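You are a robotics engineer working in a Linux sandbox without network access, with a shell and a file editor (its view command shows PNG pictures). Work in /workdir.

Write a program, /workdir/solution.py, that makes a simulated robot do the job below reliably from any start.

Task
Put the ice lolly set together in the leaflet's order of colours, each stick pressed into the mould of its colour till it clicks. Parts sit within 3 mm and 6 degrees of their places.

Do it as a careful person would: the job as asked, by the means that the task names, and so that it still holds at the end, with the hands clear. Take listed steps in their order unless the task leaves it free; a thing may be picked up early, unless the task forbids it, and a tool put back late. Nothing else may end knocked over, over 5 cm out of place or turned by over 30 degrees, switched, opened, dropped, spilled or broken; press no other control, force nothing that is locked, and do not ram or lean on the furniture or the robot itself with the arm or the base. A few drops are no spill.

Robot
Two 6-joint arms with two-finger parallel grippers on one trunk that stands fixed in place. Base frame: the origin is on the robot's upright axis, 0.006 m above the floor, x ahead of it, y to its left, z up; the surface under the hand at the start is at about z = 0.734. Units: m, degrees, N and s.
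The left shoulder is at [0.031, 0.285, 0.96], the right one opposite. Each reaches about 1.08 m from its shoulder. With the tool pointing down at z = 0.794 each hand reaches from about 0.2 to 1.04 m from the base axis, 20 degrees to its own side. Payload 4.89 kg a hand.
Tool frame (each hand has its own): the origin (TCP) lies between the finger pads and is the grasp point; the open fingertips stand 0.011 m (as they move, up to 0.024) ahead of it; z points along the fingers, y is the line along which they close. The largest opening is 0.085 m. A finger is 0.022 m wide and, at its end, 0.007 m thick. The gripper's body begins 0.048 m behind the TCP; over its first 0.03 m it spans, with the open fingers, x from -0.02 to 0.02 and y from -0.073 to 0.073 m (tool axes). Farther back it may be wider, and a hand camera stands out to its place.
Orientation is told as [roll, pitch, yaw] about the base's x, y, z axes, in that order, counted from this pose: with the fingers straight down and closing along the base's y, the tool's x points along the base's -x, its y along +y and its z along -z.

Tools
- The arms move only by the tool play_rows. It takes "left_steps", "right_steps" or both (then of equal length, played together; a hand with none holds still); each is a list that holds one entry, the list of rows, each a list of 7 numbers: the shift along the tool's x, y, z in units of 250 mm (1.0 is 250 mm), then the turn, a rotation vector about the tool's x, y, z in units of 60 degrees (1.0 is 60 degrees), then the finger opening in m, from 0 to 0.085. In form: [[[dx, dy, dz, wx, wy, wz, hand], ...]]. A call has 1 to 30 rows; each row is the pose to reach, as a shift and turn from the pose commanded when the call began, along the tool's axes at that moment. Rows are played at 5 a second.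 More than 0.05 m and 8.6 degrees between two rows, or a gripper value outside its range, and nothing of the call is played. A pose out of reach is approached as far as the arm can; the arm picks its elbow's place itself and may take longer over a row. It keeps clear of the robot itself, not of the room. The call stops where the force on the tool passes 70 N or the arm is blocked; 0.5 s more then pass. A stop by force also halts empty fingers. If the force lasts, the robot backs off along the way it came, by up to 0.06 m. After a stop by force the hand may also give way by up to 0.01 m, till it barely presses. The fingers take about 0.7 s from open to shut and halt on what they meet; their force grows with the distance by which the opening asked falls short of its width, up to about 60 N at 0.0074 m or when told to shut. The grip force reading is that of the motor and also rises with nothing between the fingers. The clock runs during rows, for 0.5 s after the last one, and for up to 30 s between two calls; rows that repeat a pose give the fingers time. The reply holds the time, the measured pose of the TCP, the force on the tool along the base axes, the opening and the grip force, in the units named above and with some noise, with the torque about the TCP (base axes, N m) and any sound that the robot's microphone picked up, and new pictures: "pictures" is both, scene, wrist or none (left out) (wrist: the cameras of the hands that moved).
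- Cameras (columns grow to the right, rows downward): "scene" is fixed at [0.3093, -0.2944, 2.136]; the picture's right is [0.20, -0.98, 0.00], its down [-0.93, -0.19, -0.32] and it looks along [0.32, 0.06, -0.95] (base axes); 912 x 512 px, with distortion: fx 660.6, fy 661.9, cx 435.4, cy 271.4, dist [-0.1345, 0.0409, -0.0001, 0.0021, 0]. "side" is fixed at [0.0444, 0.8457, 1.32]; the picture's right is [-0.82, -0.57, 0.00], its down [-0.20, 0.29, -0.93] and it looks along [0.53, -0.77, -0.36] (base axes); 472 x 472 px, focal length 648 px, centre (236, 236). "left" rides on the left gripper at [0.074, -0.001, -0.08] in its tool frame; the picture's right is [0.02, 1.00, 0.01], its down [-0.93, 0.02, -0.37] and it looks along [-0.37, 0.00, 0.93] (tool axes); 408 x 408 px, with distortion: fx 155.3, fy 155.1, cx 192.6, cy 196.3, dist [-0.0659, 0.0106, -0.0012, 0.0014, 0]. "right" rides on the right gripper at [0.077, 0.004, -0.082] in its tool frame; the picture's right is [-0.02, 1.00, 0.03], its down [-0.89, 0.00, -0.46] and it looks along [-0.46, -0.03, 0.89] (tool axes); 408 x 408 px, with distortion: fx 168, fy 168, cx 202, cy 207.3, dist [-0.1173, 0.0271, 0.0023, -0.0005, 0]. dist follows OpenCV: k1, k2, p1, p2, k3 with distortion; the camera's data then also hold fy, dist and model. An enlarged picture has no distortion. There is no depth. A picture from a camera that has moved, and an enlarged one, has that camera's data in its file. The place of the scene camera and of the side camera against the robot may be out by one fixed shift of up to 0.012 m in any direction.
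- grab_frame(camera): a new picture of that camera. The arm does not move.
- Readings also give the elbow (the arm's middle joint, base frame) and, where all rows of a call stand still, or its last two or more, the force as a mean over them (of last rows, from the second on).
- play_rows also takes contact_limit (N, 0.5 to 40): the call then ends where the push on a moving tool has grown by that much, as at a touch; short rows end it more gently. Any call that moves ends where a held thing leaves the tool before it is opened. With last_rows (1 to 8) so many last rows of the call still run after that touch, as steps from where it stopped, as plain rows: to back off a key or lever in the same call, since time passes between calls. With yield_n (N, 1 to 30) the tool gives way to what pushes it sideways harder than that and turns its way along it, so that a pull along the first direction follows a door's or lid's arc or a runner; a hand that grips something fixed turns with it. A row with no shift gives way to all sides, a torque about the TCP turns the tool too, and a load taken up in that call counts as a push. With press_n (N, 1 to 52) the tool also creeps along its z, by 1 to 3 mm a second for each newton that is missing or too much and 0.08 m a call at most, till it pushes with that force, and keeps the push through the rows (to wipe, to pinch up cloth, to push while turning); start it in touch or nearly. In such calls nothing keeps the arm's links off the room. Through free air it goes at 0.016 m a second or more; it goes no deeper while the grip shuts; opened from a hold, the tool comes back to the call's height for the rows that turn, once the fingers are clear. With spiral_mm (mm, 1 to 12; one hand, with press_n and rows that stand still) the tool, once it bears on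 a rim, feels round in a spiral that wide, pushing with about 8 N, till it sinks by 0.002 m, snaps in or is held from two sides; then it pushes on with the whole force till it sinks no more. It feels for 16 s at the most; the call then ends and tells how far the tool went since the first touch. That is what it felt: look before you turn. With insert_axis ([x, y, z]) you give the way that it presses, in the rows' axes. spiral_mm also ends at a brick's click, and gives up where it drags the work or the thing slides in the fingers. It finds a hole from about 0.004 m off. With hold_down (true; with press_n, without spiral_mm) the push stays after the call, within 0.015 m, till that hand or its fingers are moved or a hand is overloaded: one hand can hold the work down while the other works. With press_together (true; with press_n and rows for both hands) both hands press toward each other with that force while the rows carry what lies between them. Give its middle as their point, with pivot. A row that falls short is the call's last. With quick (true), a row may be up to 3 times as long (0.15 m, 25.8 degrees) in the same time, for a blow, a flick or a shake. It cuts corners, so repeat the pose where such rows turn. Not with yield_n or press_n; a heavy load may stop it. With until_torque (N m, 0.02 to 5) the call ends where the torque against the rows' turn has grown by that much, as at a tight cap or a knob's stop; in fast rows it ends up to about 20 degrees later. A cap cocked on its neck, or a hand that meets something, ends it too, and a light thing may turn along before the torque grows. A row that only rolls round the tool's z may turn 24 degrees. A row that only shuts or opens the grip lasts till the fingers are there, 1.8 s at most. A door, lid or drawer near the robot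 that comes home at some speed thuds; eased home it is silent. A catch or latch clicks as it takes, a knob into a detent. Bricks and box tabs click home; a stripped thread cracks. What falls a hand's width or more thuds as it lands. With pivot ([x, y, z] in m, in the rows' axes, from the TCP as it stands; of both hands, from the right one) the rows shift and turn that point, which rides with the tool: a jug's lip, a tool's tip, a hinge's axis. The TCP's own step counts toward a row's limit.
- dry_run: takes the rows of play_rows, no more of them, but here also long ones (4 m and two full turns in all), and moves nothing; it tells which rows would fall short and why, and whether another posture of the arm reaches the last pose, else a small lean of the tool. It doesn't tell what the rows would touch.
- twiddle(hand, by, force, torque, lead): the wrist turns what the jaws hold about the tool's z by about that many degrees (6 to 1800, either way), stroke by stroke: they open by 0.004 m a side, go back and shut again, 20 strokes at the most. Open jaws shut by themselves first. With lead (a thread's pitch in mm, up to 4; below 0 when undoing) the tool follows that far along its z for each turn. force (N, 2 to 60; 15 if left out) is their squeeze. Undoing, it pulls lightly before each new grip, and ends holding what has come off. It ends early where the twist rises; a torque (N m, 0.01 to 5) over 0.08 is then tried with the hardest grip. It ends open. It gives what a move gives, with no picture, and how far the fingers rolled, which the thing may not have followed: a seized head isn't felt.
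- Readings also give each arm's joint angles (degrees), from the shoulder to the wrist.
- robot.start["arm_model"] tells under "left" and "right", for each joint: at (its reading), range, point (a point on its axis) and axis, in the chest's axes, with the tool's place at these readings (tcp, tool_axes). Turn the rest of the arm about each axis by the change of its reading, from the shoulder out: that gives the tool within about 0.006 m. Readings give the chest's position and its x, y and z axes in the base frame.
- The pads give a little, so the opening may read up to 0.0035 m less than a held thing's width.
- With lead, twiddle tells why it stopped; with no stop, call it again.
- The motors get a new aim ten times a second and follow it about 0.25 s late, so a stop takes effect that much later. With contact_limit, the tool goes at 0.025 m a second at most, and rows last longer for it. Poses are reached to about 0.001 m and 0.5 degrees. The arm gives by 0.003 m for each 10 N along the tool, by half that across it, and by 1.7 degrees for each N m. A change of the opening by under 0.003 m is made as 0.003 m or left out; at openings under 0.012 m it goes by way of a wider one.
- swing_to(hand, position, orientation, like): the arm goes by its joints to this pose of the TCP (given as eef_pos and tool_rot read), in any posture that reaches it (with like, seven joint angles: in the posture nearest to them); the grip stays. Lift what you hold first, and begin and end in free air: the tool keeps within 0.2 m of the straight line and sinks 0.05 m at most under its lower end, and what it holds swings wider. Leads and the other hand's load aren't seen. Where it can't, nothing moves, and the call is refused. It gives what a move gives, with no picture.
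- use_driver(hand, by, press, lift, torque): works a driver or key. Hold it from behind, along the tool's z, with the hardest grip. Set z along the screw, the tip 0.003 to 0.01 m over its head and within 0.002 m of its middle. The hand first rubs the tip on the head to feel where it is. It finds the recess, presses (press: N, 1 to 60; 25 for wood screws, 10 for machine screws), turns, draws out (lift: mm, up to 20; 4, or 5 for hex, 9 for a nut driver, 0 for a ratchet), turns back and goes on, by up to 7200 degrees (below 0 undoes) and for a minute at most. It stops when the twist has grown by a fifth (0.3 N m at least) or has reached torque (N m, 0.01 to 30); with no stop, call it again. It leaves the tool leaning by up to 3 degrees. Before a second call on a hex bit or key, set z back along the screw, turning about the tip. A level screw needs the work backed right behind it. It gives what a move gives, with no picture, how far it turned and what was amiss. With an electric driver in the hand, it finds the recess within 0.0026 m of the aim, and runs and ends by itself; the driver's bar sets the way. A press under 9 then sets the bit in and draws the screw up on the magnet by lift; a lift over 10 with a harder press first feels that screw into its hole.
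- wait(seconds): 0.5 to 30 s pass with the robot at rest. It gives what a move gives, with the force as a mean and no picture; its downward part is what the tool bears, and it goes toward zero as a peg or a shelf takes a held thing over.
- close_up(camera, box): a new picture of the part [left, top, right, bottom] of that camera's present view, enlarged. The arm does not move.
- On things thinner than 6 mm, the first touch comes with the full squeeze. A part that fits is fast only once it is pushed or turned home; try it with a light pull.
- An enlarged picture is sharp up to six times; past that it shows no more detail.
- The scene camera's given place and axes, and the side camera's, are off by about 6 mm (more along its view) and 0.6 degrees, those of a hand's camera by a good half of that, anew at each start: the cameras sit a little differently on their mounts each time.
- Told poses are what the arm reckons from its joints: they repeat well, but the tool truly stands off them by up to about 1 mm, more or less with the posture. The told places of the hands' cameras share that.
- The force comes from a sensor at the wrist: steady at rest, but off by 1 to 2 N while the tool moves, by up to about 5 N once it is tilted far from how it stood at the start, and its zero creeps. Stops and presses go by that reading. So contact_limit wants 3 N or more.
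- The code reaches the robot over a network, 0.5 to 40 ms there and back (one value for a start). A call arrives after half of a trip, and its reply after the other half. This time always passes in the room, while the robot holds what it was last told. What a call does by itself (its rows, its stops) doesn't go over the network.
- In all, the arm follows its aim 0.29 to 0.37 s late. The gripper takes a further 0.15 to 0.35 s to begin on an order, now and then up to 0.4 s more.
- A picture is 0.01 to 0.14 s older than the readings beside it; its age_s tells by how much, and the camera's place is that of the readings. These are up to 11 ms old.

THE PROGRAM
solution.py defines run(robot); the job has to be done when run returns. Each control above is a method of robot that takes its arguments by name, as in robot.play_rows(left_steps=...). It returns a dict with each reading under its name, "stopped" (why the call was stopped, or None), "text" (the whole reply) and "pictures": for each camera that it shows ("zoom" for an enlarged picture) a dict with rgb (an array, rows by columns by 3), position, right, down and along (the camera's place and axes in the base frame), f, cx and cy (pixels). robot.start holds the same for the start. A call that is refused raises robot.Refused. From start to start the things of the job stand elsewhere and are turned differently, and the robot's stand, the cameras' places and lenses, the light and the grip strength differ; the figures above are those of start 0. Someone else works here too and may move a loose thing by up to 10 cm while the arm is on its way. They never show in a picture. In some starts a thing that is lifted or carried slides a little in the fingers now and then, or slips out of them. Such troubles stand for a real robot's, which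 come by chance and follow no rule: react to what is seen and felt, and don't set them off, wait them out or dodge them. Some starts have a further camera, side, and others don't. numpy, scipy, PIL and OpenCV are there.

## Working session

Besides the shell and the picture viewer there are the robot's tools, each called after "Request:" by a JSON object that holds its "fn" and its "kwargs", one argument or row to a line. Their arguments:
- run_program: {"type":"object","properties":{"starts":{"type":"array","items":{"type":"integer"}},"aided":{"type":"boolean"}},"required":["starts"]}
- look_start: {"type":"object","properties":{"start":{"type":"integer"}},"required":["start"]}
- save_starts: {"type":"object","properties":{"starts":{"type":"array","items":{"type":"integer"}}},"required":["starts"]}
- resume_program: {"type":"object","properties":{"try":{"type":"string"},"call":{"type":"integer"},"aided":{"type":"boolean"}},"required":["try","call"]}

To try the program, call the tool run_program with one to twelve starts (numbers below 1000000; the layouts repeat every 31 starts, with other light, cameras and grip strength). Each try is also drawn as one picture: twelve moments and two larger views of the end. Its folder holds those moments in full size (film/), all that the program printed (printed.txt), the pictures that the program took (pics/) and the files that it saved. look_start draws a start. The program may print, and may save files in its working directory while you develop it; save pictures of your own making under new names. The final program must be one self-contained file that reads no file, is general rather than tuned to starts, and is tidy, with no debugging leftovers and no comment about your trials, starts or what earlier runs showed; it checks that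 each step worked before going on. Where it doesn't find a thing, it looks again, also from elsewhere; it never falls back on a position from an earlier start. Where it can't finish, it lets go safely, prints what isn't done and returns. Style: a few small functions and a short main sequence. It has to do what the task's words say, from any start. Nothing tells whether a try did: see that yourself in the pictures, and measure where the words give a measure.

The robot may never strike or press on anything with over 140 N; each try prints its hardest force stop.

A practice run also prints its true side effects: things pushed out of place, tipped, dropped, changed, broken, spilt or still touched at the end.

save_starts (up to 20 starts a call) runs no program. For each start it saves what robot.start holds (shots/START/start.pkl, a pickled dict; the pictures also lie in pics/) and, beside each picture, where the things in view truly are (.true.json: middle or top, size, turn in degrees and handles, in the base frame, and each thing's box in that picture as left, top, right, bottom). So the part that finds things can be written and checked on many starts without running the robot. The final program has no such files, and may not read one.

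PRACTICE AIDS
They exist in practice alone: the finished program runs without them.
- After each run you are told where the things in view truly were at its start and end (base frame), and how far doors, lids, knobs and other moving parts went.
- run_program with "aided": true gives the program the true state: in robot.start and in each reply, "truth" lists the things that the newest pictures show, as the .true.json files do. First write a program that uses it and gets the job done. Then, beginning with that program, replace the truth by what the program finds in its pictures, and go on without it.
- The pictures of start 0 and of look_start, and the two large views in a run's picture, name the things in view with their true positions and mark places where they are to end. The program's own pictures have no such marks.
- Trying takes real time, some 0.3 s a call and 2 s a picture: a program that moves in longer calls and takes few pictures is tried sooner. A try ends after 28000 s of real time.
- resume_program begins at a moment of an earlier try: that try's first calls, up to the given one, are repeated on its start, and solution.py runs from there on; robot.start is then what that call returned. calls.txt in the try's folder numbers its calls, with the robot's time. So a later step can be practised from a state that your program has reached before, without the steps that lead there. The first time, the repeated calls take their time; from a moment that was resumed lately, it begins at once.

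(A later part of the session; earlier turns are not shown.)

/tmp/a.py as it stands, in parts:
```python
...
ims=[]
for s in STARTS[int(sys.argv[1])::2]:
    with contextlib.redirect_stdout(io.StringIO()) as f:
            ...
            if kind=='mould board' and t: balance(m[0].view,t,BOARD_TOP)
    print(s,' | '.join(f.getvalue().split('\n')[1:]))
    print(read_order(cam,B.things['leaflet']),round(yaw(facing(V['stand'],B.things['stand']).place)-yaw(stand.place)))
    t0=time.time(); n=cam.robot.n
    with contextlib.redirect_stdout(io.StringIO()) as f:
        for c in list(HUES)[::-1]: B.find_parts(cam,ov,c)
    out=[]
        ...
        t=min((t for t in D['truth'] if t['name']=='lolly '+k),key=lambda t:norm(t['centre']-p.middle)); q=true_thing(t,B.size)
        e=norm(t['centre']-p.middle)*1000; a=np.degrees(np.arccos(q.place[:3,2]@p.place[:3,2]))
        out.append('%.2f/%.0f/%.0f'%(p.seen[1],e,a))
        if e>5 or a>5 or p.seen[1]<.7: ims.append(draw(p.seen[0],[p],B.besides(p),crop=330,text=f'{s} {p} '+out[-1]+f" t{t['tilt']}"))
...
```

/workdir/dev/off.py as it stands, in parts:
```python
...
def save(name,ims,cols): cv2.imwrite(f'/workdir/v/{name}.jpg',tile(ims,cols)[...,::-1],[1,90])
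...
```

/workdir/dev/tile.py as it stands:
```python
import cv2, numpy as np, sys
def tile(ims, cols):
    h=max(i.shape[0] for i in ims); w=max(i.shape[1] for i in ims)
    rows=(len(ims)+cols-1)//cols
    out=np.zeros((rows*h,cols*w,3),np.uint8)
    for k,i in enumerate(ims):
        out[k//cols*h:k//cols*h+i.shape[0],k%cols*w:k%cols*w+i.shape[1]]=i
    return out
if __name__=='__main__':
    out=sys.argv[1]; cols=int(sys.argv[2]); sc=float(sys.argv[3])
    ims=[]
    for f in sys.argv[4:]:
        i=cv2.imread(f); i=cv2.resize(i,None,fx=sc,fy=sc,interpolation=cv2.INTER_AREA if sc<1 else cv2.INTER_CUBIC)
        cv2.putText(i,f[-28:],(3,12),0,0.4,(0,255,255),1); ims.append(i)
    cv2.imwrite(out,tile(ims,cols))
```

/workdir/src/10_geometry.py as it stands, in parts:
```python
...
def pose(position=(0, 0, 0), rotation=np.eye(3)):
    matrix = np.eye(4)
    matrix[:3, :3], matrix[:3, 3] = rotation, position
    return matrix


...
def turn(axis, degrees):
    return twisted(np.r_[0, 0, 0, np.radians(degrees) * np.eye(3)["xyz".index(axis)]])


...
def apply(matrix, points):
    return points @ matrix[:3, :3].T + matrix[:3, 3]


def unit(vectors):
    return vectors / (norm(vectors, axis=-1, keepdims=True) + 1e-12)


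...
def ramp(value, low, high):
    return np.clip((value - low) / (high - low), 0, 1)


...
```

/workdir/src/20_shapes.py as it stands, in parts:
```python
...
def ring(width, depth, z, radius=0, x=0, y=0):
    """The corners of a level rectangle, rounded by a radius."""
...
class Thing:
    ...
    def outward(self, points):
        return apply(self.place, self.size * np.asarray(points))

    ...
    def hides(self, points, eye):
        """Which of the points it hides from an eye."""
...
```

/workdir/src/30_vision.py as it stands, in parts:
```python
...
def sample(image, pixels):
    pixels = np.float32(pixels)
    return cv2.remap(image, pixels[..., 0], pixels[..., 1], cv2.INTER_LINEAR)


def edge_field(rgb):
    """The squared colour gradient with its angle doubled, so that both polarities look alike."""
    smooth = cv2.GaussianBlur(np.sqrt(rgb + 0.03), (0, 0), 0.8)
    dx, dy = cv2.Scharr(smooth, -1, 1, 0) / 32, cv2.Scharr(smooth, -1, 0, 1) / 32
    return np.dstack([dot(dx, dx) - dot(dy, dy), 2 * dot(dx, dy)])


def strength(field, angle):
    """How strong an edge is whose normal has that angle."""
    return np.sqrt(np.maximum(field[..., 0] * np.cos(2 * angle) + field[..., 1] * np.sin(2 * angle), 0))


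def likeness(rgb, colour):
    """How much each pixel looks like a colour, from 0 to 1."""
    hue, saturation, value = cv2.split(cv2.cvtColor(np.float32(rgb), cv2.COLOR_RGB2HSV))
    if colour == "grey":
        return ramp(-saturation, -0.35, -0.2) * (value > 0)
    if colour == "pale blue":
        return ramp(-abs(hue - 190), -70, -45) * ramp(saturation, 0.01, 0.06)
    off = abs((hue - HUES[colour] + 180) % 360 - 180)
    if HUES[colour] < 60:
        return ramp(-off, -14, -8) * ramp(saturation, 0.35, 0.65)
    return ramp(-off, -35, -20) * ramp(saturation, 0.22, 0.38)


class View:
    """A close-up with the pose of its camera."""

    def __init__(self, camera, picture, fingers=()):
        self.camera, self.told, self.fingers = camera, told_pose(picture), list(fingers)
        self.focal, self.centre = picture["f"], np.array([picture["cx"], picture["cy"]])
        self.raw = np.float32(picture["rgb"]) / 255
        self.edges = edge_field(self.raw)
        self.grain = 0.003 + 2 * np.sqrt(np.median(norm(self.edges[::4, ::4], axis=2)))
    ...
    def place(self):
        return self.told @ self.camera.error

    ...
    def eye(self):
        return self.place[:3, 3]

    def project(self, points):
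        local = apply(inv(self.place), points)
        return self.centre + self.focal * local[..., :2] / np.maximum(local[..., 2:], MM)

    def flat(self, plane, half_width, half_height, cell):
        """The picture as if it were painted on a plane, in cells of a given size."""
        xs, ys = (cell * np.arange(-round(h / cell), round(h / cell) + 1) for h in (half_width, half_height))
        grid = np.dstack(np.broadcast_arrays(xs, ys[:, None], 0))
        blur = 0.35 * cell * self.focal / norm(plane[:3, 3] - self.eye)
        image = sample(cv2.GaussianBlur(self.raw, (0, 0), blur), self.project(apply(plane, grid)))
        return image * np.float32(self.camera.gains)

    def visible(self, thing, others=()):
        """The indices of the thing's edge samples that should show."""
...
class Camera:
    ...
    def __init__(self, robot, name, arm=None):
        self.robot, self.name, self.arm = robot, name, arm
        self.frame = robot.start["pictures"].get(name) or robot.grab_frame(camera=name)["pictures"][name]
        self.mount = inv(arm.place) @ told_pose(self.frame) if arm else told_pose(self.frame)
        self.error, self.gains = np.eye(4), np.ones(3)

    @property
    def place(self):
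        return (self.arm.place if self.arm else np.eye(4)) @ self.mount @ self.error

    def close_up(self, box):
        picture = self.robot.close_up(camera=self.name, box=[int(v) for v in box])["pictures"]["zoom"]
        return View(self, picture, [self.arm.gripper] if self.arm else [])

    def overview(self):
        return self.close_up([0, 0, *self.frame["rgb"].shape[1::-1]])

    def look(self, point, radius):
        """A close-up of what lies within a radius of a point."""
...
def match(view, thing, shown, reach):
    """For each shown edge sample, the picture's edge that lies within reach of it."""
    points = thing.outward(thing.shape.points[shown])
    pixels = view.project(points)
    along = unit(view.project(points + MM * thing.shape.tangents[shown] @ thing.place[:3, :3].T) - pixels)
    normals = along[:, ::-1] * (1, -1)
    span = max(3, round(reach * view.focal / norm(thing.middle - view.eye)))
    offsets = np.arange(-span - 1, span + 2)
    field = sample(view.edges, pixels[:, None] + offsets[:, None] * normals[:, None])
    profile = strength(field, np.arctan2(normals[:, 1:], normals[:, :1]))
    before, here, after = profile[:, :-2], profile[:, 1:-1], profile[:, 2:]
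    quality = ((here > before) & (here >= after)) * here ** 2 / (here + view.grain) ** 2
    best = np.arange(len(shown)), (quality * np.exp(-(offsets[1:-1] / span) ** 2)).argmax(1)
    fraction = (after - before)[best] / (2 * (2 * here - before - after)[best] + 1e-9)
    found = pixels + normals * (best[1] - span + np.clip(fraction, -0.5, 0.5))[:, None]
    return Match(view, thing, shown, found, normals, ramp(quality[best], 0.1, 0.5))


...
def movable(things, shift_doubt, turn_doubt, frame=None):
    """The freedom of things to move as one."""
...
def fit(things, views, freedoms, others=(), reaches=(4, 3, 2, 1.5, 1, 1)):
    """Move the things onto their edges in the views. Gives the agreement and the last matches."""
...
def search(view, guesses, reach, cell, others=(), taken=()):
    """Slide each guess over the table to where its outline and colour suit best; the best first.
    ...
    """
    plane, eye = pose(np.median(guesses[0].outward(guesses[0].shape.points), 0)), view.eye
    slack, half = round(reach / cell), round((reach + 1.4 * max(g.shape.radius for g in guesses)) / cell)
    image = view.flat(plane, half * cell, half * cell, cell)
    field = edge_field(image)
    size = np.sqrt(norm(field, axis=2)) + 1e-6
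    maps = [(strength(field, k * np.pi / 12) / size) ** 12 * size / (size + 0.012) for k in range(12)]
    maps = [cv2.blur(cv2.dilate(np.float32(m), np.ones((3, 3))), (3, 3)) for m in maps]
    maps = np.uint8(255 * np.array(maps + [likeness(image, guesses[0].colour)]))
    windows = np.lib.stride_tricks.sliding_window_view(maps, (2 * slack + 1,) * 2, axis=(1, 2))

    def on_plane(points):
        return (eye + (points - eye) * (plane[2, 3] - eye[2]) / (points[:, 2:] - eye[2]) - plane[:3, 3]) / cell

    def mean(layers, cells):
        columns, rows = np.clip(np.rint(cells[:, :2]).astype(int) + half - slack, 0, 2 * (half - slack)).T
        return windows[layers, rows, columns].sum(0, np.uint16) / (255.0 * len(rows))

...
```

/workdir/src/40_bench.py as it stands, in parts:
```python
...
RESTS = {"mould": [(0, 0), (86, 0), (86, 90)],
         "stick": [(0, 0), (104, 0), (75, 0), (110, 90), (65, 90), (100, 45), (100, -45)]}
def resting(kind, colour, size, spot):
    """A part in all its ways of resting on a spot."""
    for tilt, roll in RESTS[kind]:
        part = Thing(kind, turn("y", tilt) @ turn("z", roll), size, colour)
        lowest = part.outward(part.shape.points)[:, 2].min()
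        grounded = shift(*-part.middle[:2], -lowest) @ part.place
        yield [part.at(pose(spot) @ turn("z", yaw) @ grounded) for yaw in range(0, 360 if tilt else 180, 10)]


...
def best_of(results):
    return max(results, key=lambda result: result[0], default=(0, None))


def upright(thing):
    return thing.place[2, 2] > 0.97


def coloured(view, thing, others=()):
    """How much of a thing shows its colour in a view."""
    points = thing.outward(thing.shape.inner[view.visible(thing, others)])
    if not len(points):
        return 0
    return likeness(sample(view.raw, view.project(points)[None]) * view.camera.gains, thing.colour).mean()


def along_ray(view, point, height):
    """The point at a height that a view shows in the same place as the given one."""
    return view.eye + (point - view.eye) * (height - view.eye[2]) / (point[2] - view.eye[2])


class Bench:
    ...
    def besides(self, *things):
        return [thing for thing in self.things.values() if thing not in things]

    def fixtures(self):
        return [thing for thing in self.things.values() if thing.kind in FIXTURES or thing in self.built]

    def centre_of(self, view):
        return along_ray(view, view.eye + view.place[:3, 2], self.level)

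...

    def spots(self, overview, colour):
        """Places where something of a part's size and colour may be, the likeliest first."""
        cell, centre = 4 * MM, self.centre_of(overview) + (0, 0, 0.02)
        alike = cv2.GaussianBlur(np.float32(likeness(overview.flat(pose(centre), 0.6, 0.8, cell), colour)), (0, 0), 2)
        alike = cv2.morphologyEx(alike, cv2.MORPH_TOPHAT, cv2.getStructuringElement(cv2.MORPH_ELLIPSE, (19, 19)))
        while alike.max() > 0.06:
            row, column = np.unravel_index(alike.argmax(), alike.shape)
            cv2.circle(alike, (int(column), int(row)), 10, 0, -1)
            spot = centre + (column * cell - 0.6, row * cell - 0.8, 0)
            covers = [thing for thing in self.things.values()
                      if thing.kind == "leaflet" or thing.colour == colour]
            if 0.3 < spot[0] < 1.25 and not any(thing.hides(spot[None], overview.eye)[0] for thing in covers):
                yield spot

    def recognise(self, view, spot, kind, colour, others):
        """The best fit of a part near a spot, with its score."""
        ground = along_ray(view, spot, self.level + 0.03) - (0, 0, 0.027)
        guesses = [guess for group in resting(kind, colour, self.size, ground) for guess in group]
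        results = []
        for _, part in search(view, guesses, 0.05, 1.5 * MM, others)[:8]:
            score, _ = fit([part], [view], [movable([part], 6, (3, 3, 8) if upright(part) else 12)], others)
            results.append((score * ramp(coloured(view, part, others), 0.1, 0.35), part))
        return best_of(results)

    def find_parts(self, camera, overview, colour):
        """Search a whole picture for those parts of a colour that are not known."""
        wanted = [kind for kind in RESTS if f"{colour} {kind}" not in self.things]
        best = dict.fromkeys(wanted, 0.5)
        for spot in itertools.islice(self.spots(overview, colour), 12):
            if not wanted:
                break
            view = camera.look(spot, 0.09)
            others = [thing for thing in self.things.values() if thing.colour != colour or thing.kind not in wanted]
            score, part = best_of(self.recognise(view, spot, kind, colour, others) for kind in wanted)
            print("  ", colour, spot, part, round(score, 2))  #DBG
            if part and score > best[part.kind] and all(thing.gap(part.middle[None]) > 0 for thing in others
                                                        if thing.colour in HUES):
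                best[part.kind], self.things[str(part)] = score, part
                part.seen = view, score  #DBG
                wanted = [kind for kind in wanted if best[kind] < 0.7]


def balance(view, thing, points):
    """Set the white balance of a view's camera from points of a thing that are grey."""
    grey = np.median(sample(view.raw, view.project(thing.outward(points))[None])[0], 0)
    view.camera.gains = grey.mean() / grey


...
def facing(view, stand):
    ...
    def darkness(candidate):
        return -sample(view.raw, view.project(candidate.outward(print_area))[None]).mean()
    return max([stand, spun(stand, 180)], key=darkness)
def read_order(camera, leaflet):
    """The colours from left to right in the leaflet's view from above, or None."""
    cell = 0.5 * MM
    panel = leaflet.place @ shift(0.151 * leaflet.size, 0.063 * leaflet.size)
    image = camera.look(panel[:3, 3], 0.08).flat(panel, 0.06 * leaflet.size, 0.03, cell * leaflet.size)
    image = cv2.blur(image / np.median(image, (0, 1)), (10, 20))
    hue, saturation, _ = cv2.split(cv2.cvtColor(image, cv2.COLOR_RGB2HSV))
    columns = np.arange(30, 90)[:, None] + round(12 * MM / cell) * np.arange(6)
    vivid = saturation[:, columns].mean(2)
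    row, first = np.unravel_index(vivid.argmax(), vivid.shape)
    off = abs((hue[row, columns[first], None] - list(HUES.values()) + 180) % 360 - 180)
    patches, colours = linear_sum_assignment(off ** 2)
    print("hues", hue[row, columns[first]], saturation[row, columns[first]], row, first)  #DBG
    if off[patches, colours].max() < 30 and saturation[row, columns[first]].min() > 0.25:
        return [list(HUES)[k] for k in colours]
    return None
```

View /workdir/v/a.jpg

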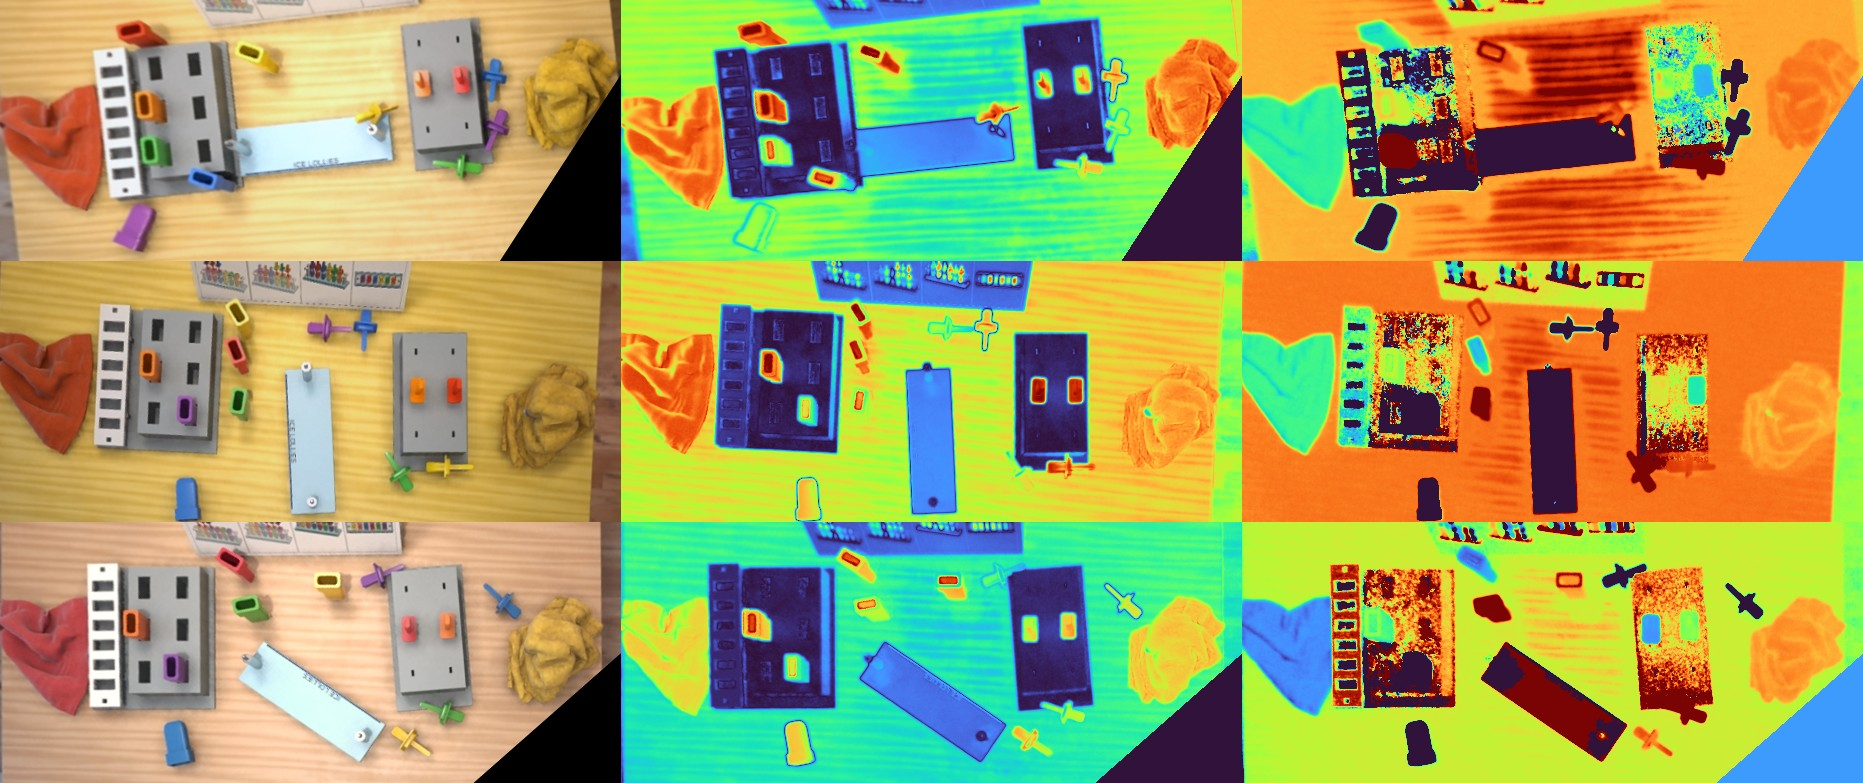

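```bash
cd /workdir && python3 - <<'E'
p='src/30_vision.py'; s=open(p).read()
a=s.index('def likeness'); b=s.index('class View')
s=s[:a]+'''def hue_gap(hue, reference):
    return (hue - reference + 180) % 360 - 180


'''+s[b:]
s=s.replace('''        image = sample(cv2.GaussianBlur(self.raw, (0, 0), blur), self.project(apply(plane, grid)))
        return image * np.float32(self.camera.gains)
''','''        return sample(cv2.GaussianBlur(self.raw, (0, 0), blur), self.project(apply(plane, grid)))

    def colours(self, points):
        return sample(self.raw, self.project(points)[None])
''')
s=s.replace('''        self.error, self.gains = np.eye(4), np.ones(3)
''','''        self.error, self.gains, self.hues = np.eye(4), np.ones(3), dict(HUES)
''')
s=s.replace('''    def close_up(self, box):''','''    def tones(self, rgb):
        """Hue, saturation and overexposure of pixels. Overexposure turns warm hues toward yellow."""
        hue, saturation, _ = cv2.split(cv2.cvtColor(np.float32(rgb * self.gains), cv2.COLOR_RGB2HSV))
        return hue, saturation, ramp(rgb.max(2), 0.88, 0.98)

    def likeness(self, rgb, colour):
        """How much each pixel looks like a colour, from 0 to 1."""
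        hue, saturation, glare = self.tones(rgb)
        if colour == "grey":
            return ramp(-saturation, -0.35, -0.2) * rgb.any(2)
        if colour == "pale blue":
            return ramp(-abs(hue - 190), -70, -45) * ramp(saturation, 0.01, 0.06)
        off = hue_gap(hue, self.hues[colour])
        if HUES[colour] < 60:
            return ramp(8 * glare - abs(off - 8 * glare), -15, -9) * ramp(saturation, 0.3, 0.85)
        return ramp(-abs(off), -35, -20) * ramp(saturation, 0.2, 0.4)

    def close_up(self, box):''')
s=s.replace("[likeness(image,","[view.camera.likeness(image,")
open(p,'w').write(s)
p='src/40_bench.py'; s=open(p).read()
a=s.index('def coloured'); b=s.index('def along_ray')
s=s[:a]+'''def colour_of(view, part, others=()):
    """The colour that a part shows in a view, if any."""
    points = part.outward(part.shape.inner[view.visible(part, others)])
    if len(points) < 20:
        return None
    hue, saturation, glare = view.camera.tones(view.colours(points))
    weights = (1.02 - glare) * saturation ** 3
    votes = {colour: (weights * np.exp(-(hue_gap(hue, reference) / (10 if HUES[colour] < 60 else 30)) ** 2)).sum()
             for colour, reference in view.camera.hues.items()}
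    colour = max(votes, key=votes.get)
    part.vote = sorted(np.round(np.array(list(votes.values())) / weights.sum(), 2))[-2:], round(np.median(saturation), 2)  #DBG
    return colour if votes[colour] > 0.35 * weights.sum() and np.median(saturation) > 0.25 else None


'''+s[b:]
a=s.index('    def spots'); b=s.index('def balance')
s=s[:a]+'''    def spots(self, overview, colour):
        """Places where something of a part's size and colour may be, the likeliest first."""
        cell, centre = 4 * MM, self.centre_of(overview) + (0, 0, 0.03)
        image = overview.flat(pose(centre), 0.6, 0.8, cell)
        alike = cv2.GaussianBlur(overview.camera.likeness(image, colour), (0, 0), 1.5)
        alike = cv2.morphologyEx(alike, cv2.MORPH_TOPHAT, cv2.getStructuringElement(cv2.MORPH_ELLIPSE, (19, 19)))
        alike *= ramp(cv2.GaussianBlur(np.sqrt(norm(edge_field(image), axis=2)), (0, 0), 4), 0.01, 0.035)
        while alike.max() > 0.06:
            row, column = np.unravel_index(alike.argmax(), alike.shape)
            cv2.circle(alike, (int(column), int(row)), 10, 0, -1)
            spot = centre + (column * cell - 0.6, row * cell - 0.8, 0)
            ground = along_ray(overview, spot, self.level)[None]
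            known = [thing for thing in self.things.values() if thing.kind == "leaflet" or thing.kind in RESTS]
            if 0.25 < spot[0] < 1.22 and not any(thing.hides(ground, overview.eye)[0] for thing in known):
                yield spot

    def recognise(self, view, spot, kind, colour):
        """The best fit of a part near a spot, on the table or on what stands there, with its score."""
        others = self.besides(self.things.get(f"{colour} {kind}"))
        below = along_ray(view, spot, self.level)[None]
        levels = [self.level + 3 * MM] + [thing.outward(thing.shape.highs)[:, 2].max() for thing in self.fixtures()
                                          if thing.kind != "stand" and thing.hides(below, view.eye)[0]]
        guesses = []
        for level in levels:
            ground = along_ray(view, spot, level + 0.03) - (0, 0, 0.03)
            guesses += search(view, resting(kind, colour, self.size, ground), 0.05, 1.5 * MM, others)[:12]
        results = []
        for _, part in sorted(guesses, key=lambda guess: -guess[0])[:12]:
            score, _ = fit([part], [view], [movable([part], (6, 6, 3), (3, 3, 8) if upright(part) else 12)], others)
            points = part.outward(part.shape.points)
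            if upright(part) or all(thing.gap(points) > -8 * MM for thing in others):
                results.append((score, part))
        return best_of(results)

    def find_parts(self, overview, colour):
        """Search a whole picture for those parts of a colour that are not known."""
        best = {kind: 0.55 for kind in RESTS if f"{colour} {kind}" not in self.things}
        spots = itertools.islice(self.spots(overview, colour), 10)
        while min(best.values(), default=1) < 0.7 and (spot := next(spots, None)) is not None:
            view = overview.camera.look(spot, 0.09)
            score, part = best_of(self.recognise(view, spot, kind, colour) for kind in RESTS)
            print("  ", colour, spot, part, round(score, 2), part and colour_of(view, part, self.fixtures()), getattr(part, "vote", ""))  #DBG
            if part and score > best.get(part.kind, 1) and colour_of(view, part, self.fixtures()) == colour:
                best[part.kind], self.things[str(part)] = score, part
                part.seen = view, score  #DBG


'''+s[b:]
s=s.replace('''    """A part in all its ways of resting on a spot."""
''','''    """A part in all its ways of resting on a spot."""
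    guesses = []
''').replace('''        yield [part.at(pose(spot) @ turn("z", yaw) @ grounded) for yaw in range(0, 360 if tilt else 180, 10)]
''','''        guesses += [part.at(pose(spot) @ turn("z", yaw) @ grounded) for yaw in range(0, 360 if tilt else 180, 10)]
    return guesses
''')
s=s.replace("np.median(sample(view.raw, view.project(thing.outward(points))[None])[0], 0)","np.median(view.colours(thing.outward(points))[0], 0)")
s=s.replace("-sample(view.raw, view.project(candidate.outward(print_area))[None]).mean()","-view.colours(candidate.outward(print_area)).mean()")
s=s.replace('''    image = cv2.blur(image / np.median(image, (0, 1)), (10, 20))
    hue, saturation, _ = cv2.split(cv2.cvtColor(image, cv2.COLOR_RGB2HSV))
''','''    hue, saturation, _ = camera.tones(cv2.blur(image, (10, 20)))
''').replace("        return [list(HUES)[k] for k in colours]","        return {list(HUES)[k]: hue[row, column] for k, column in zip(colours, columns[first])}").replace('"""The colours from left','"""The colours, with their hues, from left')
open(p,'w').write(s)
s=open('/tmp/a.py').read()
s=s.replace("print(read_order(cam,B.things['leaflet']),","cam.hues=read_order(cam,B.things['leaflet']); print(").replace("B.find_parts(cam,ov,c)","B.find_parts(ov,c)").replace("    print(s,' | '.join(f.getvalue().split('\\n')[1:]))\n","    print(s,end=' ')\n")
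s=s.replace("a=np.degrees(np.arccos(q.place[:3,2]@p.place[:3,2]))","a=abs(np.degrees(np.arccos(p.place[2,2]))-t['tilt'])").replace("out.append('%.2f/%.0f/%.0f'%(p.seen[1],e,a))","out.append('%.2f/%.0f/%.0f'%(p.seen[1],e,a)+(str(np.array(p.vote[0])) if p.vote[0][1]<.7 or p.vote[0][0]>.2 else ''))")
open('/tmp/a.py','w').write(s); open('dev/t_survey.py','w').write(s)
E
rm -f v/*.jpg; export OMP_NUM_THREADS=1; (python3 /tmp/a.py 0 > /tmp/o1 &  python3 /tmp/a.py 1 ; wait; cat /tmp/o1); python3 dev/tile.py v/a.jpg 1 1 v/p?.jpg
```

```text
9 hues [108.72  44.33 215.56 293.41  20.69   3.56] [0.46 0.66 0.53 0.36 0.7  0.64] 57 34
0
   0.76/4/0 0.82/3/0 0.83/2/0 0.80/3/0 0.83/4/0 0.74/2/3 0.82/3/0 0.86/3/1 0.76/4/0 0.84/3/0 0.73/3/0 0.86/4/0 looks 13 25s
17 hues [302.88   7.76 217.87  44.65 108.22  22.98] [0.4  0.76 0.57 0.77 0.52 0.81] 60 29
0
   0.83/3/0[0.25 0.81] 0.84/5/0 0.83/2/1 0.86/5/1 0.89/3/0 0.88/3/0 0.82/3/0 0.81/3/0 0.83/3/1 0.83/2/0 0.84/3/0 0.87/3/0 looks 13 34s
21 hues [ 45.92 109.9  217.85 302.51   8.21  23.95] [0.71 0.46 0.52 0.35 0.71 0.76] 65 34
0
   0.79/2/0[0.02 0.55] 0.82/4/0 0.83/2/0[0.45 0.63] 0.90/4/0 0.84/4/0 0.89/1/0 0.81/3/1 0.89/3/0 0.77/2/0 0.82/3/0 0.84/2/0 0.85/1/0 looks 12 23s
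29 hues [299.09   8.57 219.23  45.41 110.27  23.3 ] [0.4  0.77 0.59 0.78 0.52 0.82] 62 29
0
['   yellow [0.97 0.03 0.76] yellow mould 0.85 yellow ([np.float32(0.14), np.float32(0.72)], np.float32(0.79))', '   yellow [ 0.95 -0.28  0.76] yellow stick 0.91 blue ([np.float32(0.0), np.float32(1.0)], np.float32(0.66))', '   yellow [ 0.96 -0.19  0.76] yellow stick 0.91 blue ([np.float32(0.0), np.float32(1.0)], np.float32(0.67))', '   yellow [0.83 0.02 0.76] yellow mould 0.41 yellow ([np.float32(0.17), np.float32(0.77)], np.float32(0.61))', '   yellow [0.72 0.32 0.76] yellow stick 0.29 None ([np.float32(0.03), np.float32(0.9)], np.float32(0.19))', '   yellow [0.78 0.48 0.76] yellow mould 0.18 yellow ([np.float32(0.03), np.float32(0.88)], np.float32(0.56))', '   yellow [ 0.96 -0.14  0.76] yellow stick 0.88 purple ([np.float32(0.02), np.float32(0.88)], np.float32(0.48))', '   yellow [0.76 0.31 0.76] yellow mould 0.78 None ', '   yellow [0.79 0.04 0.76] yellow mould 0.84 green ([np.float32(0.04), np.float32(0.79)], np.float32(0.5))', '   yellow [0.97 0.07 0.76] yellow stick 0.47 yellow ([np.float32(0.06), np.float32(0.84)], np.float32(0.84))']
   0.83/4/0 0.81/2/0[0.25 0.91] 0.82/2/0[0.22 0.91] 0.83/3/0 0.85/5/0 MISSING yellow stick 0.84/4/0 0.88/1/0 0.80/4/0 0.92/4/0 0.81/2/1 0.88/3/0 looks 20 34s
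0 hues [106.62  44.1  213.95 295.49  20.5    2.97] [0.59 0.82 0.61 0.42 0.82 0.74] 58 35
0
   0.84/3/0 0.87/2/0 0.87/2/0 0.87/3/0 0.91/4/0 0.89/3/0 0.80/4/0 0.84/3/0 0.85/3/0 0.86/4/0 0.85/2/0 0.87/3/0 looks 12 21s
11 hues [ 38.53  14.02 210.73 353.85 102.07 288.44] [0.64 0.64 0.52 0.62 0.49 0.37] 54 32
0
   0.83/3/1 0.89/3/0 0.82/5/0 0.85/4/0[0.04 0.67] 0.78/3/0 0.90/2/0 0.77/3/0 0.63/5/32 0.84/3/0 0.83/2/1 0.81/3/0 0.85/3/0 looks 13 22s
19 hues [289.22  46.03 216.12 108.94   3.94  22.07] [0.44 0.84 0.64 0.59 0.75 0.84] 64 34
0
   0.86/3/1[0.36 0.59] 0.85/3/0 0.84/2/1 0.88/3/1 0.85/5/0 0.89/4/1 0.81/2/0 0.68/53/7 0.85/2/1 0.90/1/0 0.88/4/1 0.85/0/0 looks 14 32s
28 hues [ 39.8  103.58 212.69  14.36 354.83 288.33] [0.67 0.51 0.55 0.67 0.65 0.4 ] 62 34
0
   0.83/2/0[0.34 0.52] 0.81/5/0 0.81/4/0[0.03 0.65] 0.77/5/0[0.04 0.56] 0.76/2/0 0.84/6/0 0.77/1/1 0.81/4/1 0.78/4/0 0.87/2/0 0.77/4/0 0.90/2/0 looks 12 22sTraceback (most recent call last):
  File "/tmp/a.py", line 26, in <module>
    save('p'+sys.argv[1],ims,6)
    ~~~~^^^^^^^^^^^^^^^^^^^^^^^
  File "<string>", line 18, in save
  File "/workdir/dev/tile.py", line 3, in tile
    h=max(i.shape[0] for i in ims); w=max(i.shape[1] for i in ims)
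ValueError: max() iterable argument is empty
```

View /workdir/v/a.jpg

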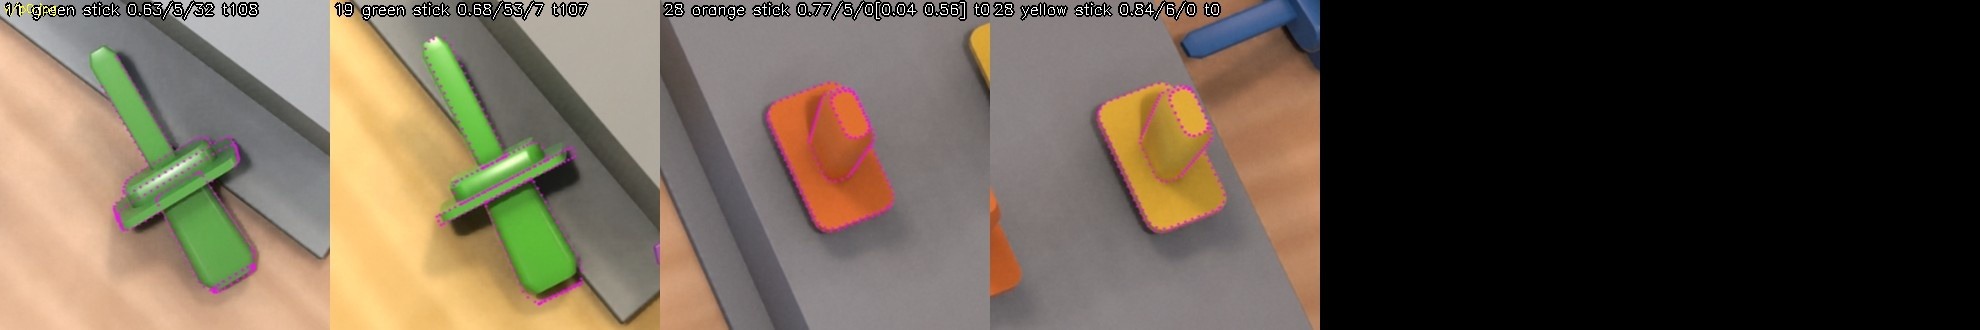

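```bash
cd /workdir && python3 - <<'E'
p='src/40_bench.py'; s=open(p).read()
a=s.index('def colour_of'); b=s.index('def along_ray')
s=s[:a]+'''def colour_gaps(view, part, others=()):
    """How far the colour that a part shows is from each of the six; up to 1 may be the same."""
    rgb = view.colours(part.outward(part.shape.inner[view.visible(part, others)]))
    hue, saturation, glare = view.camera.tones(rgb)
    mean = np.average(np.exp(1j * np.radians(hue)), weights=(1.1 - glare) * (saturation * rgb.max(2)) ** 2 + 1e-9)
    part.hue = np.angle(mean, deg=True), abs(mean), np.median(saturation), glare.mean()  #DBG
    pale = abs(mean) < 0.6 or np.median(saturation) < 0.25
    return {colour: abs(hue_gap(np.angle(mean, deg=True), reference)) / (16 if HUES[colour] < 60 else 40) + pale
            for colour, reference in view.camera.hues.items()}


def refine(part, views, others):
    """The best of several fits of a part that start tilted in different ways, with its score."""
    results = []
    for axis, angle in [("z", 0)] + ([] if upright(part) else list(itertools.product("xyz", (-12, 12)))):
        trial = part.at(part.place @ pose(part.size * part.shape.middle) @ turn(axis, angle)
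                        @ pose(-part.size * part.shape.middle))
        freedom = movable([trial], 4, (3, 3, 8) if upright(part) else 15)
        results.append((fit([trial], views, [freedom], others, (4, 3, 2, 2, 1.5, 1.5, 1, 1))[0], trial))
    return best_of(results)


'''+s[b:]
a=s.index('    def spots'); b=s.index('def balance')
s=s[:a]+'''    def spots(self, overview, colours):
        """Places where something of a part's size and of one of the colours may be, the likeliest first."""
        cell, centre = 4 * MM, self.centre_of(overview) + (0, 0, 0.03)
        image = overview.flat(pose(centre), 0.6, 0.8, cell)
        busy = ramp(cv2.GaussianBlur(np.sqrt(norm(edge_field(image), axis=2)), (0, 0), 4), 0.01, 0.035)
        disc = cv2.getStructuringElement(cv2.MORPH_ELLIPSE, (19, 19))
        peaks = []
        for colour in colours:
            alike = cv2.GaussianBlur(overview.camera.likeness(image, colour), (0, 0), 1.5)
            table = np.percentile(alike[125:275, 75:200], 70)
            alike = cv2.morphologyEx(ramp(alike, table, 1.01), cv2.MORPH_TOPHAT, disc) * busy
            while alike.max() > 0.05:
                row, column = np.unravel_index(alike.argmax(), alike.shape)
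                peaks.append((alike.max(), centre + (column * cell - 0.6, row * cell - 0.8, 0), colour))
                cv2.circle(alike, (int(column), int(row)), 10, 0, -1)
        return [peak[1:] for peak in sorted(peaks, key=lambda peak: -peak[0]) if 0.25 < peak[1][0] < 1.22]

    def recognise(self, view, spot, kind, colour, others):
        """The best fit of a part near a spot, on the table or on what stands there, with its score."""
        tops = [(thing, thing.outward(thing.shape.highs)[:, 2].max()) for thing in self.fixtures()]
        levels = [top for thing, top in tops if thing.gap(along_ray(view, spot, top)[None]) < 3 * MM]
        guesses = []
        for level in [self.level + 3 * MM] + levels:
            ground = along_ray(view, spot, level + 0.03) - (0, 0, 0.03)
            guesses += search(view, resting(kind, colour, self.size, ground), 0.05, 1.5 * MM, others)[:10]
        results = []
        for _, part in sorted(guesses, key=lambda guess: -guess[0])[:10]:
            score, _ = fit([part], [view], [movable([part], (6, 6, 3), (3, 3, 8) if upright(part) else 12)], others)
            solid = part.outward(part.shape.points[part.shape.points[:, 2] >= 0.05 * upright(part)])
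            if all(thing.gap(solid) > -8 * MM for thing in others):
                results.append((score, part))
        score, part = best_of(results)
        return refine(part, [view], others) if score > 0.4 else (0, None)

    def find_parts(self, overview):
        """Search a whole picture for the parts that are not known."""
        wanted = {kind: [colour for colour in HUES if f"{colour} {kind}" not in self.things] for kind in RESTS}
        found, others, looks = {kind: [] for kind in RESTS}, self.besides(), 0
        for spot, colour in self.spots(overview, {*wanted["mould"], *wanted["stick"]}):
            if looks > 30 or all(sum(f[0] > 0.7 for f in found[kind]) >= len(wanted[kind]) for kind in RESTS):
                break
            around = along_ray(overview, spot, self.level) + 8 * MM * np.array(ring(2, 2, 0))
            if not any(thing.hides(around, overview.eye).any() for thing in others
                       if thing.kind in (*RESTS, "leaflet")):
                view, looks = overview.camera.look(spot, 0.09), looks + 1
                score, part = best_of(self.recognise(view, spot, kind, colour, others) for kind in RESTS)
                print("  ", colour, spot.round(3), part, round(score, 2))  #DBG
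                if score > 0.55:
                    gaps = colour_gaps(view, part, others)
                    part.seen = view, score  #DBG
                    if min([gaps[colour] for colour in wanted[part.kind]], default=1) < 1:
                        found[part.kind].append((score, part, gaps))
                        others.append(part)
        for kind in RESTS:
            self.name_parts(found[kind], wanted[kind])

    def name_parts(self, found, colours):
        """Share out the colours among the parts found."""
        costs = [[min(gaps[colour], 2) ** 2 - 5 * score for colour in colours] for score, _, gaps in found]
        for row, column in zip(*linear_sum_assignment(np.reshape(costs, (len(found), len(colours))))):
            _, part, gaps = found[row]
            if gaps[colours[column]] < 1:
                part.colour = colours[column]
                self.things[str(part)] = part


'''+s[b:]
open(p,'w').write(s)
s=open('dev/t_survey.py').read()
s=s.replace("for c in list(HUES)[::-1]: B.find_parts(ov,c)","B.find_parts(ov)").replace("(str(np.array(p.vote[0])) if p.vote[0][1]<.7 or p.vote[0][0]>.2 else '')","'(%+.0f)'%hue_gap(p.hue[0],cam.hues[c])").replace("\nsave(","\nims and save(")
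s=s.replace("cam.hues=read_order(cam,B.things['leaflet']); print(","cam.hues=read_order(cam,B.things['leaflet']); (")
open('dev/t_survey.py','w').write(s)
E
rm -f v/*.jpg; export OMP_NUM_THREADS=1; (python3 dev/t_survey.py 0 > /tmp/o1 &  python3 dev/t_survey.py 1 ; wait; cat /tmp/o1); python3 dev/tile.py v/a.jpg 1 1 v/p?.jpg
```

```text
9 hues [108.72  44.33 215.56 293.41  20.69   3.56] [0.46 0.66 0.53 0.36 0.7  0.64] 57 34
   0.76/4/0(+3) 0.82/3/0(-0) 0.84/1/0(+2) 0.80/2/0(+5) 0.83/4/0(-1) 0.87/1/0(+1) 0.83/4/0(-6) 0.60/4/2(-14) 0.76/4/0(-1) 0.84/2/0(-0) 0.73/4/1(+4) 0.87/4/0(+1) looks 19 29s
17 hues [302.88   7.76 217.87  44.65 108.22  22.98] [0.4  0.76 0.57 0.77 0.52 0.81] 60 29
   0.83/3/1(+2) 0.85/3/0(-2) 0.84/1/1(+3) 0.86/3/1(+2) 0.89/4/0(+1) 0.88/2/0(+0) 0.82/4/0(-6) 0.81/3/0(-3) 0.83/3/0(-0) 0.83/3/0(-1) 0.85/2/0(-14) 0.87/4/0(-8) looks 17 31s
21 hues [ 45.92 109.9  217.85 302.51   8.21  23.95] [0.71 0.46 0.52 0.35 0.71 0.76] 65 34
   0.87/0/1(-8) 0.82/3/0(-2) 0.84/1/0(-3) 0.90/3/0(+3) 0.84/5/0(-3) 0.89/1/0(+1) 0.81/3/1(-11) 0.89/2/0(+1) 0.79/1/0(-4) 0.82/3/0(-1) 0.86/0/0(-16) 0.85/1/1(-9) looks 13 25s
29 hues [299.09   8.57 219.23  45.41 110.27  23.3 ] [0.4  0.77 0.59 0.78 0.52 0.82] 62 29
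   0.83/4/0(-0) 0.81/2/0(+3) 0.83/1/0(-0) 0.83/3/0(+6) 0.85/5/0(-3) 0.94/3/1(+3) 0.84/4/0(-15) 0.89/1/1(+0) 0.80/4/0(-4) 0.92/3/0(-0) 0.83/0/1(-9) 0.88/3/0(+5) looks 12 23s
0 hues [106.62  44.1  213.95 295.49  20.5    2.97] [0.59 0.82 0.61 0.42 0.82 0.74] 58 35
   0.84/2/0(+3) 0.88/1/0(+3) 0.87/1/0(+5) 0.87/2/0(+5) 0.90/3/0(+4) 0.89/2/0(+2) 0.80/4/0(-14) 0.84/3/0(-2) 0.85/4/0(+1) 0.86/4/0(+1) 0.85/1/0(-4) 0.86/3/0(-2) looks 13 19s
11 hues [ 38.53  14.02 210.73 353.85 102.07 288.44] [0.64 0.64 0.52 0.62 0.49 0.37] 54 32
   0.84/2/1(+7) 0.90/2/0(+6) 0.82/3/0(+3) 0.85/2/0(+6) 0.79/4/0(-0) 0.90/2/0(+2) 0.77/3/0(-5) 0.64/6/32(+0) 0.84/2/0(-1) 0.83/1/1(+2) 0.83/1/0(-4) 0.86/2/0(+2) looks 31 55s
19 hues [289.22  46.03 216.12 108.94   3.94  22.07] [0.44 0.84 0.64 0.59 0.75 0.84] 64 34
['   orange [0.86 0.48 0.77] orange mould 0.85']
   0.86/2/1(+8) 0.86/2/0(-1) 0.85/1/1(+5) MISSING orange stick 0.85/5/0(+2) 0.89/3/0(+1) 0.82/1/0(+6) 0.84/1/0(-3) 0.86/1/1(+3) 0.90/1/0(-1) 0.88/4/1(+5) 0.85/1/0(+3) looks 12 18s
28 hues [ 39.8  103.58 212.69  14.36 354.83 288.33] [0.67 0.51 0.55 0.67 0.65 0.4 ] 62 34
   0.83/2/0(+7) 0.82/3/0(+4) 0.83/2/0(+7) 0.76/4/0(+8) 0.75/2/0(+2) 0.85/5/0(+4) 0.77/1/1(-5) 0.85/4/0(+2) 0.80/2/0(+2) 0.87/2/0(+2) 0.79/2/0(-2) 0.90/2/0(+3) looks 14 26s
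```

```bash
cd /workdir && python3 - <<'E'
p='src/30_vision.py'; s=open(p).read()
s=s.replace('''    field = sample(view.edges, pixels[:, None] + offsets[:, None] * normals[:, None])
    profile = strength(field, np.arctan2(normals[:, 1:], normals[:, :1]))
''','''    lines = pixels[:, None] + offsets[:, None] * normals[:, None]
    profile = strength(sample(view.edges, lines), np.arctan2(normals[:, 1:], normals[:, :1]))
''')
s=s.replace('''    best = np.arange(len(shown))''','''    if thing.colour in HUES:
        hue, saturation, _ = view.camera.tones(sample(view.raw, lines))
        tinted = ramp(-abs(hue_gap(hue, HUES[thing.colour])), -55, -35) * ramp(saturation, 0.12, 0.25)
        quality *= 0.25 + 0.75 * cv2.dilate(tinted, np.ones((1, 5)))[:, 1:-1]
    best = np.arange(len(shown))''')
open(p,'w').write(s)
p='src/40_bench.py'; s=open(p).read()
s=s.replace("np.exp(1j * np.radians(hue))","np.exp(1j * np.radians(hue - 8 * glare))").replace("(16 if HUES","(20 if HUES")
a=s.index('def refine'); b=s.index('def along_ray')
s=s[:a]+'''def refine(part, views, others):
    """The best fit of a part from its pose, from that tilted and from its mirror image, with its score."""
    axes, ray = part.place[:3, :3], unit(part.middle - views[0].eye)
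    starts = [axes]
    if not upright(part):
        starts += [axes @ turn(axis, angle)[:3, :3] for axis in "xyz" for angle in (-12, 12)]
        starts += [(np.eye(3) - 2 * np.outer(ray, ray)) @ axes * (-1, 1, 1)]
    results = []
    for start in starts:
        trial = part.at(pose(part.middle, start) @ pose(-part.size * part.shape.middle))
        freedom = movable([trial], 4, (3, 3, 8) if upright(part) else 15)
        results.append((fit([trial], views, [freedom], others, (4, 3, 2, 2, 1.5, 1.5, 1, 1))[0], trial))
    return best_of(results)


'''+s[b:]
open(p,'w').write(s)
E
sed -i 's/^    print("hues".*$//' src/40_bench.py
rm -f v/*.jpg; export OMP_NUM_THREADS=1; (python3 dev/t_survey.py 0 > /tmp/o1 &  python3 dev/t_survey.py 1 ; wait; cat /tmp/o1)
```

```text
9    0.76/4/0(+2) 0.82/3/0(-1) 0.84/1/0(-1) 0.80/2/0(+2) 0.83/4/0(-1) 0.87/1/0(-1) 0.78/4/0(-6) 0.82/4/2(-2) 0.61/4/0(-1) 0.78/3/1(-0) 0.66/4/14(-10) 0.82/4/0(+1) looks 31 61s
17    0.83/3/1(+2) 0.85/3/0(-2) 0.84/1/1(+3) 0.86/3/1(+2) 0.89/4/0(+1) 0.88/2/0(+0) 0.71/4/1(-5) 0.81/3/0(-3) 0.65/3/1(-0) 0.73/3/1(-1) 0.85/2/0(-14) 0.83/4/0(-8) looks 31 50s
21    0.87/0/1(-9) 0.82/3/0(-2) 0.84/1/0(-6) 0.90/3/0(+2) 0.84/5/0(-4) 0.89/1/0(+0) 0.64/3/1(-11) 0.89/2/0(+1) 0.68/2/2(-4) 0.73/3/0(-1) 0.85/0/1(-16) 0.82/1/0(-9) looks 31 49s
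29    0.84/4/1(-1) 0.81/2/0(+2) 0.83/1/0(-2) 0.83/3/0(+4) 0.85/5/0(-4) 0.94/3/1(+2) 0.66/4/0(-15) 0.89/1/1(+0) 0.62/1/1(-4) 0.92/3/0(-0) 0.81/0/0(-9) 0.73/3/0(+5) looks 31 52s
0    0.84/2/0(+3) 0.88/1/0(+2) 0.87/1/0(+2) 0.87/2/0(+3) 0.90/3/0(+3) 0.89/2/0(+0) 0.67/3/1(-15) 0.82/3/0(-2) 0.69/3/0(+1) 0.82/3/0(+1) 0.84/1/0(-4) 0.81/3/0(-2) looks 31 58s
11    0.84/2/1(+6) 0.90/2/0(+5) 0.82/3/0(+1) 0.85/2/0(+5) 0.79/4/0(-1) 0.90/2/0(+0) 0.67/2/1(-5) 0.84/4/1(+2) 0.66/4/1(-1) 0.72/1/2(+2) 0.81/2/0(-4) 0.73/2/0(+2) looks 31 49s
19    0.86/2/1(+7) 0.86/2/0(-2) 0.85/1/1(+4) 0.89/2/1(-2) 0.85/5/0(+1) 0.91/4/1(-2) 0.82/1/0(+6) 0.84/1/0(-3) 0.78/1/1(+1) 0.90/1/0(-1) 0.70/4/1(+5) 0.83/1/0(+3) looks 31 54s
28    0.83/2/0(+7) 0.82/3/0(+4) 0.82/2/0(+7) 0.76/4/0(+8) 0.75/2/0(+1) 0.85/5/0(+4) 0.69/1/1(-5) 0.85/4/0(+2) 0.67/3/1(+2) 0.85/2/0(+2) 0.71/4/3(-4) 0.86/3/0(+3) looks 31 54s
```

```bash
cd /workdir && python3 - <<'E'
p='src/30_vision.py'; s=open(p).read()
a=s.index('    if thing.colour in HUES:\n        hue, sat'); b=s.index('    best = np.arange(len(shown))')
s=s[:a]+s[b:]
open(p,'w').write(s)
E
rm -f v/*.jpg; export OMP_NUM_THREADS=1; (python3 dev/t_survey.py 0 > /tmp/o1 &  python3 dev/t_survey.py 1 ; wait; cat /tmp/o1) | sed 's/([-+0-9]*)//g'
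python3 dev/tile.py v/a.jpg 4 1.2 runs/007_start12/pics/0{45,46,49,50}_zoom.png
```

```text
9    0.76/4/0 0.82/3/0 0.84/1/0 0.80/2/0 0.83/4/0 0.87/1/0 0.83/4/0 0.70/4/2 0.76/4/0 0.84/2/0 0.73/4/1 0.87/4/0 looks 19 29s
17    0.83/3/1 0.85/3/0 0.84/1/1 0.86/3/1 0.89/4/0 0.88/2/0 0.82/4/0 0.78/3/0 0.83/3/0 0.83/3/0 0.85/2/0 0.87/4/0 looks 17 33s
21    0.87/0/1 0.82/3/0 0.84/1/0 0.90/3/0 0.84/5/0 0.89/1/0 0.81/3/1 0.89/2/0 0.79/1/0 0.82/3/0 0.86/0/0 0.85/1/1 looks 13 22s
29    0.83/4/0 0.81/2/0 0.83/1/0 0.83/3/0 0.85/5/0 0.94/3/1 0.84/4/0 0.89/1/1 0.80/4/0 0.92/3/0 0.83/0/1 0.88/3/0 looks 12 19s
0    0.84/2/0 0.88/1/0 0.87/1/0 0.87/2/0 0.90/3/0 0.89/2/0 0.80/4/0 0.84/3/0 0.85/4/0 0.86/4/0 0.85/1/0 0.86/3/0 looks 13 18s
11    0.84/2/1 0.90/2/0 0.82/3/0 0.85/2/0 0.79/4/0 0.90/2/0 0.77/3/0 0.83/3/1 0.84/2/0 0.83/1/1 0.83/1/0 0.86/2/0 looks 12 17s
19 ['   orange [0.86 0.48 0.77] orange mould 0.85']
   0.86/2/1 0.86/2/0 0.85/1/1 MISSING orange stick 0.85/5/0 0.89/3/0 0.82/1/0 0.84/1/0 0.86/1/1 0.90/1/0 0.88/4/1 0.85/1/0 looks 12 23s
28    0.83/2/0 0.82/3/0 0.83/2/0 0.76/4/0 0.75/2/0 0.85/5/0 0.77/1/1 0.85/4/0 0.80/2/0 0.87/2/0 0.79/2/0 0.90/2/0 looks 14 23s
```

View /workdir/v/a.jpg

```text
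read_image /workdir/v/a.jpg failed: ret.returncode=1, ret.stderr=b'convert: the picture is 4376x617 pixels; each side may be at most 4096\n'
```

```bash
cd /workdir && sed 's/STARTS\[int(sys.argv\[1\])::2\]/[19]/; s/^    out=\[\]/    out=[]; print(f.getvalue()); print([(str(p),np.round(p.hue,2)) for p in B.things.values() if hasattr(p,"hue") and p.kind=="stick"])/' dev/t_survey.py > /tmp/a.py; sed -i 's/part.seen = view, score  #DBG/part.seen = view, score; print("     hue", np.round(part.hue, 2))  #DBG/' src/40_bench.py; python3 /tmp/a.py | grep -A1 "stick"; python3 dev/tile.py v/a.jpg 2 1 runs/007_start12/pics/0{45,46,49,50}_zoom.png
```

```text
   blue [ 0.92 -0.2   0.77] blue stick 0.9
     hue [-144.98    1.      0.69    0.  ]
--
   purple [ 0.82 -0.2   0.77] purple stick 0.85
     hue [-68.1    0.98   0.52   0.  ]
   green [ 0.74 -0.14  0.77] green stick 0.83
     hue [106.23   1.     0.63   0.  ]
--
   yellow [0.85 0.04 0.77] yellow stick 0.89
     hue [44.66  1.    0.77  0.67]
--
   red [ 0.91 -0.14  0.77] red stick 0.86
     hue [1.5  1.   0.57 0.53]
   green [ 0.75 -0.1   0.77] green stick 0.84
     hue [106.28   1.     0.63   0.  ]
--
[('blue stick', array([-144.98,    1.  ,    0.69,    0.  ], dtype=float32)), ('purple stick', array([-68.1 ,   0.98,   0.52,   0.  ], dtype=float32)), ('yellow stick', array([44.66,  1.  ,  0.77,  0.67], dtype=float32)), ('red stick', array([1.5 , 1.  , 0.57, 0.53], dtype=float32)), ('green stick', array([106.28,   1.  ,   0.63,   0.  ], dtype=float32))]
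['   orange [0.86 0.48 0.77] orange mould 0.85']
   0.86/2/1(+7) 0.86/2/0(-2) 0.85/1/1(+4) MISSING orange stick 0.85/5/0(+1) 0.89/3/0(-1) 0.82/1/0(+6) 0.84/1/0(-3) 0.86/1/1(+1) 0.90/1/0(-1) 0.88/4/1(+5) 0.85/1/0(+3) looks 12 18s
```

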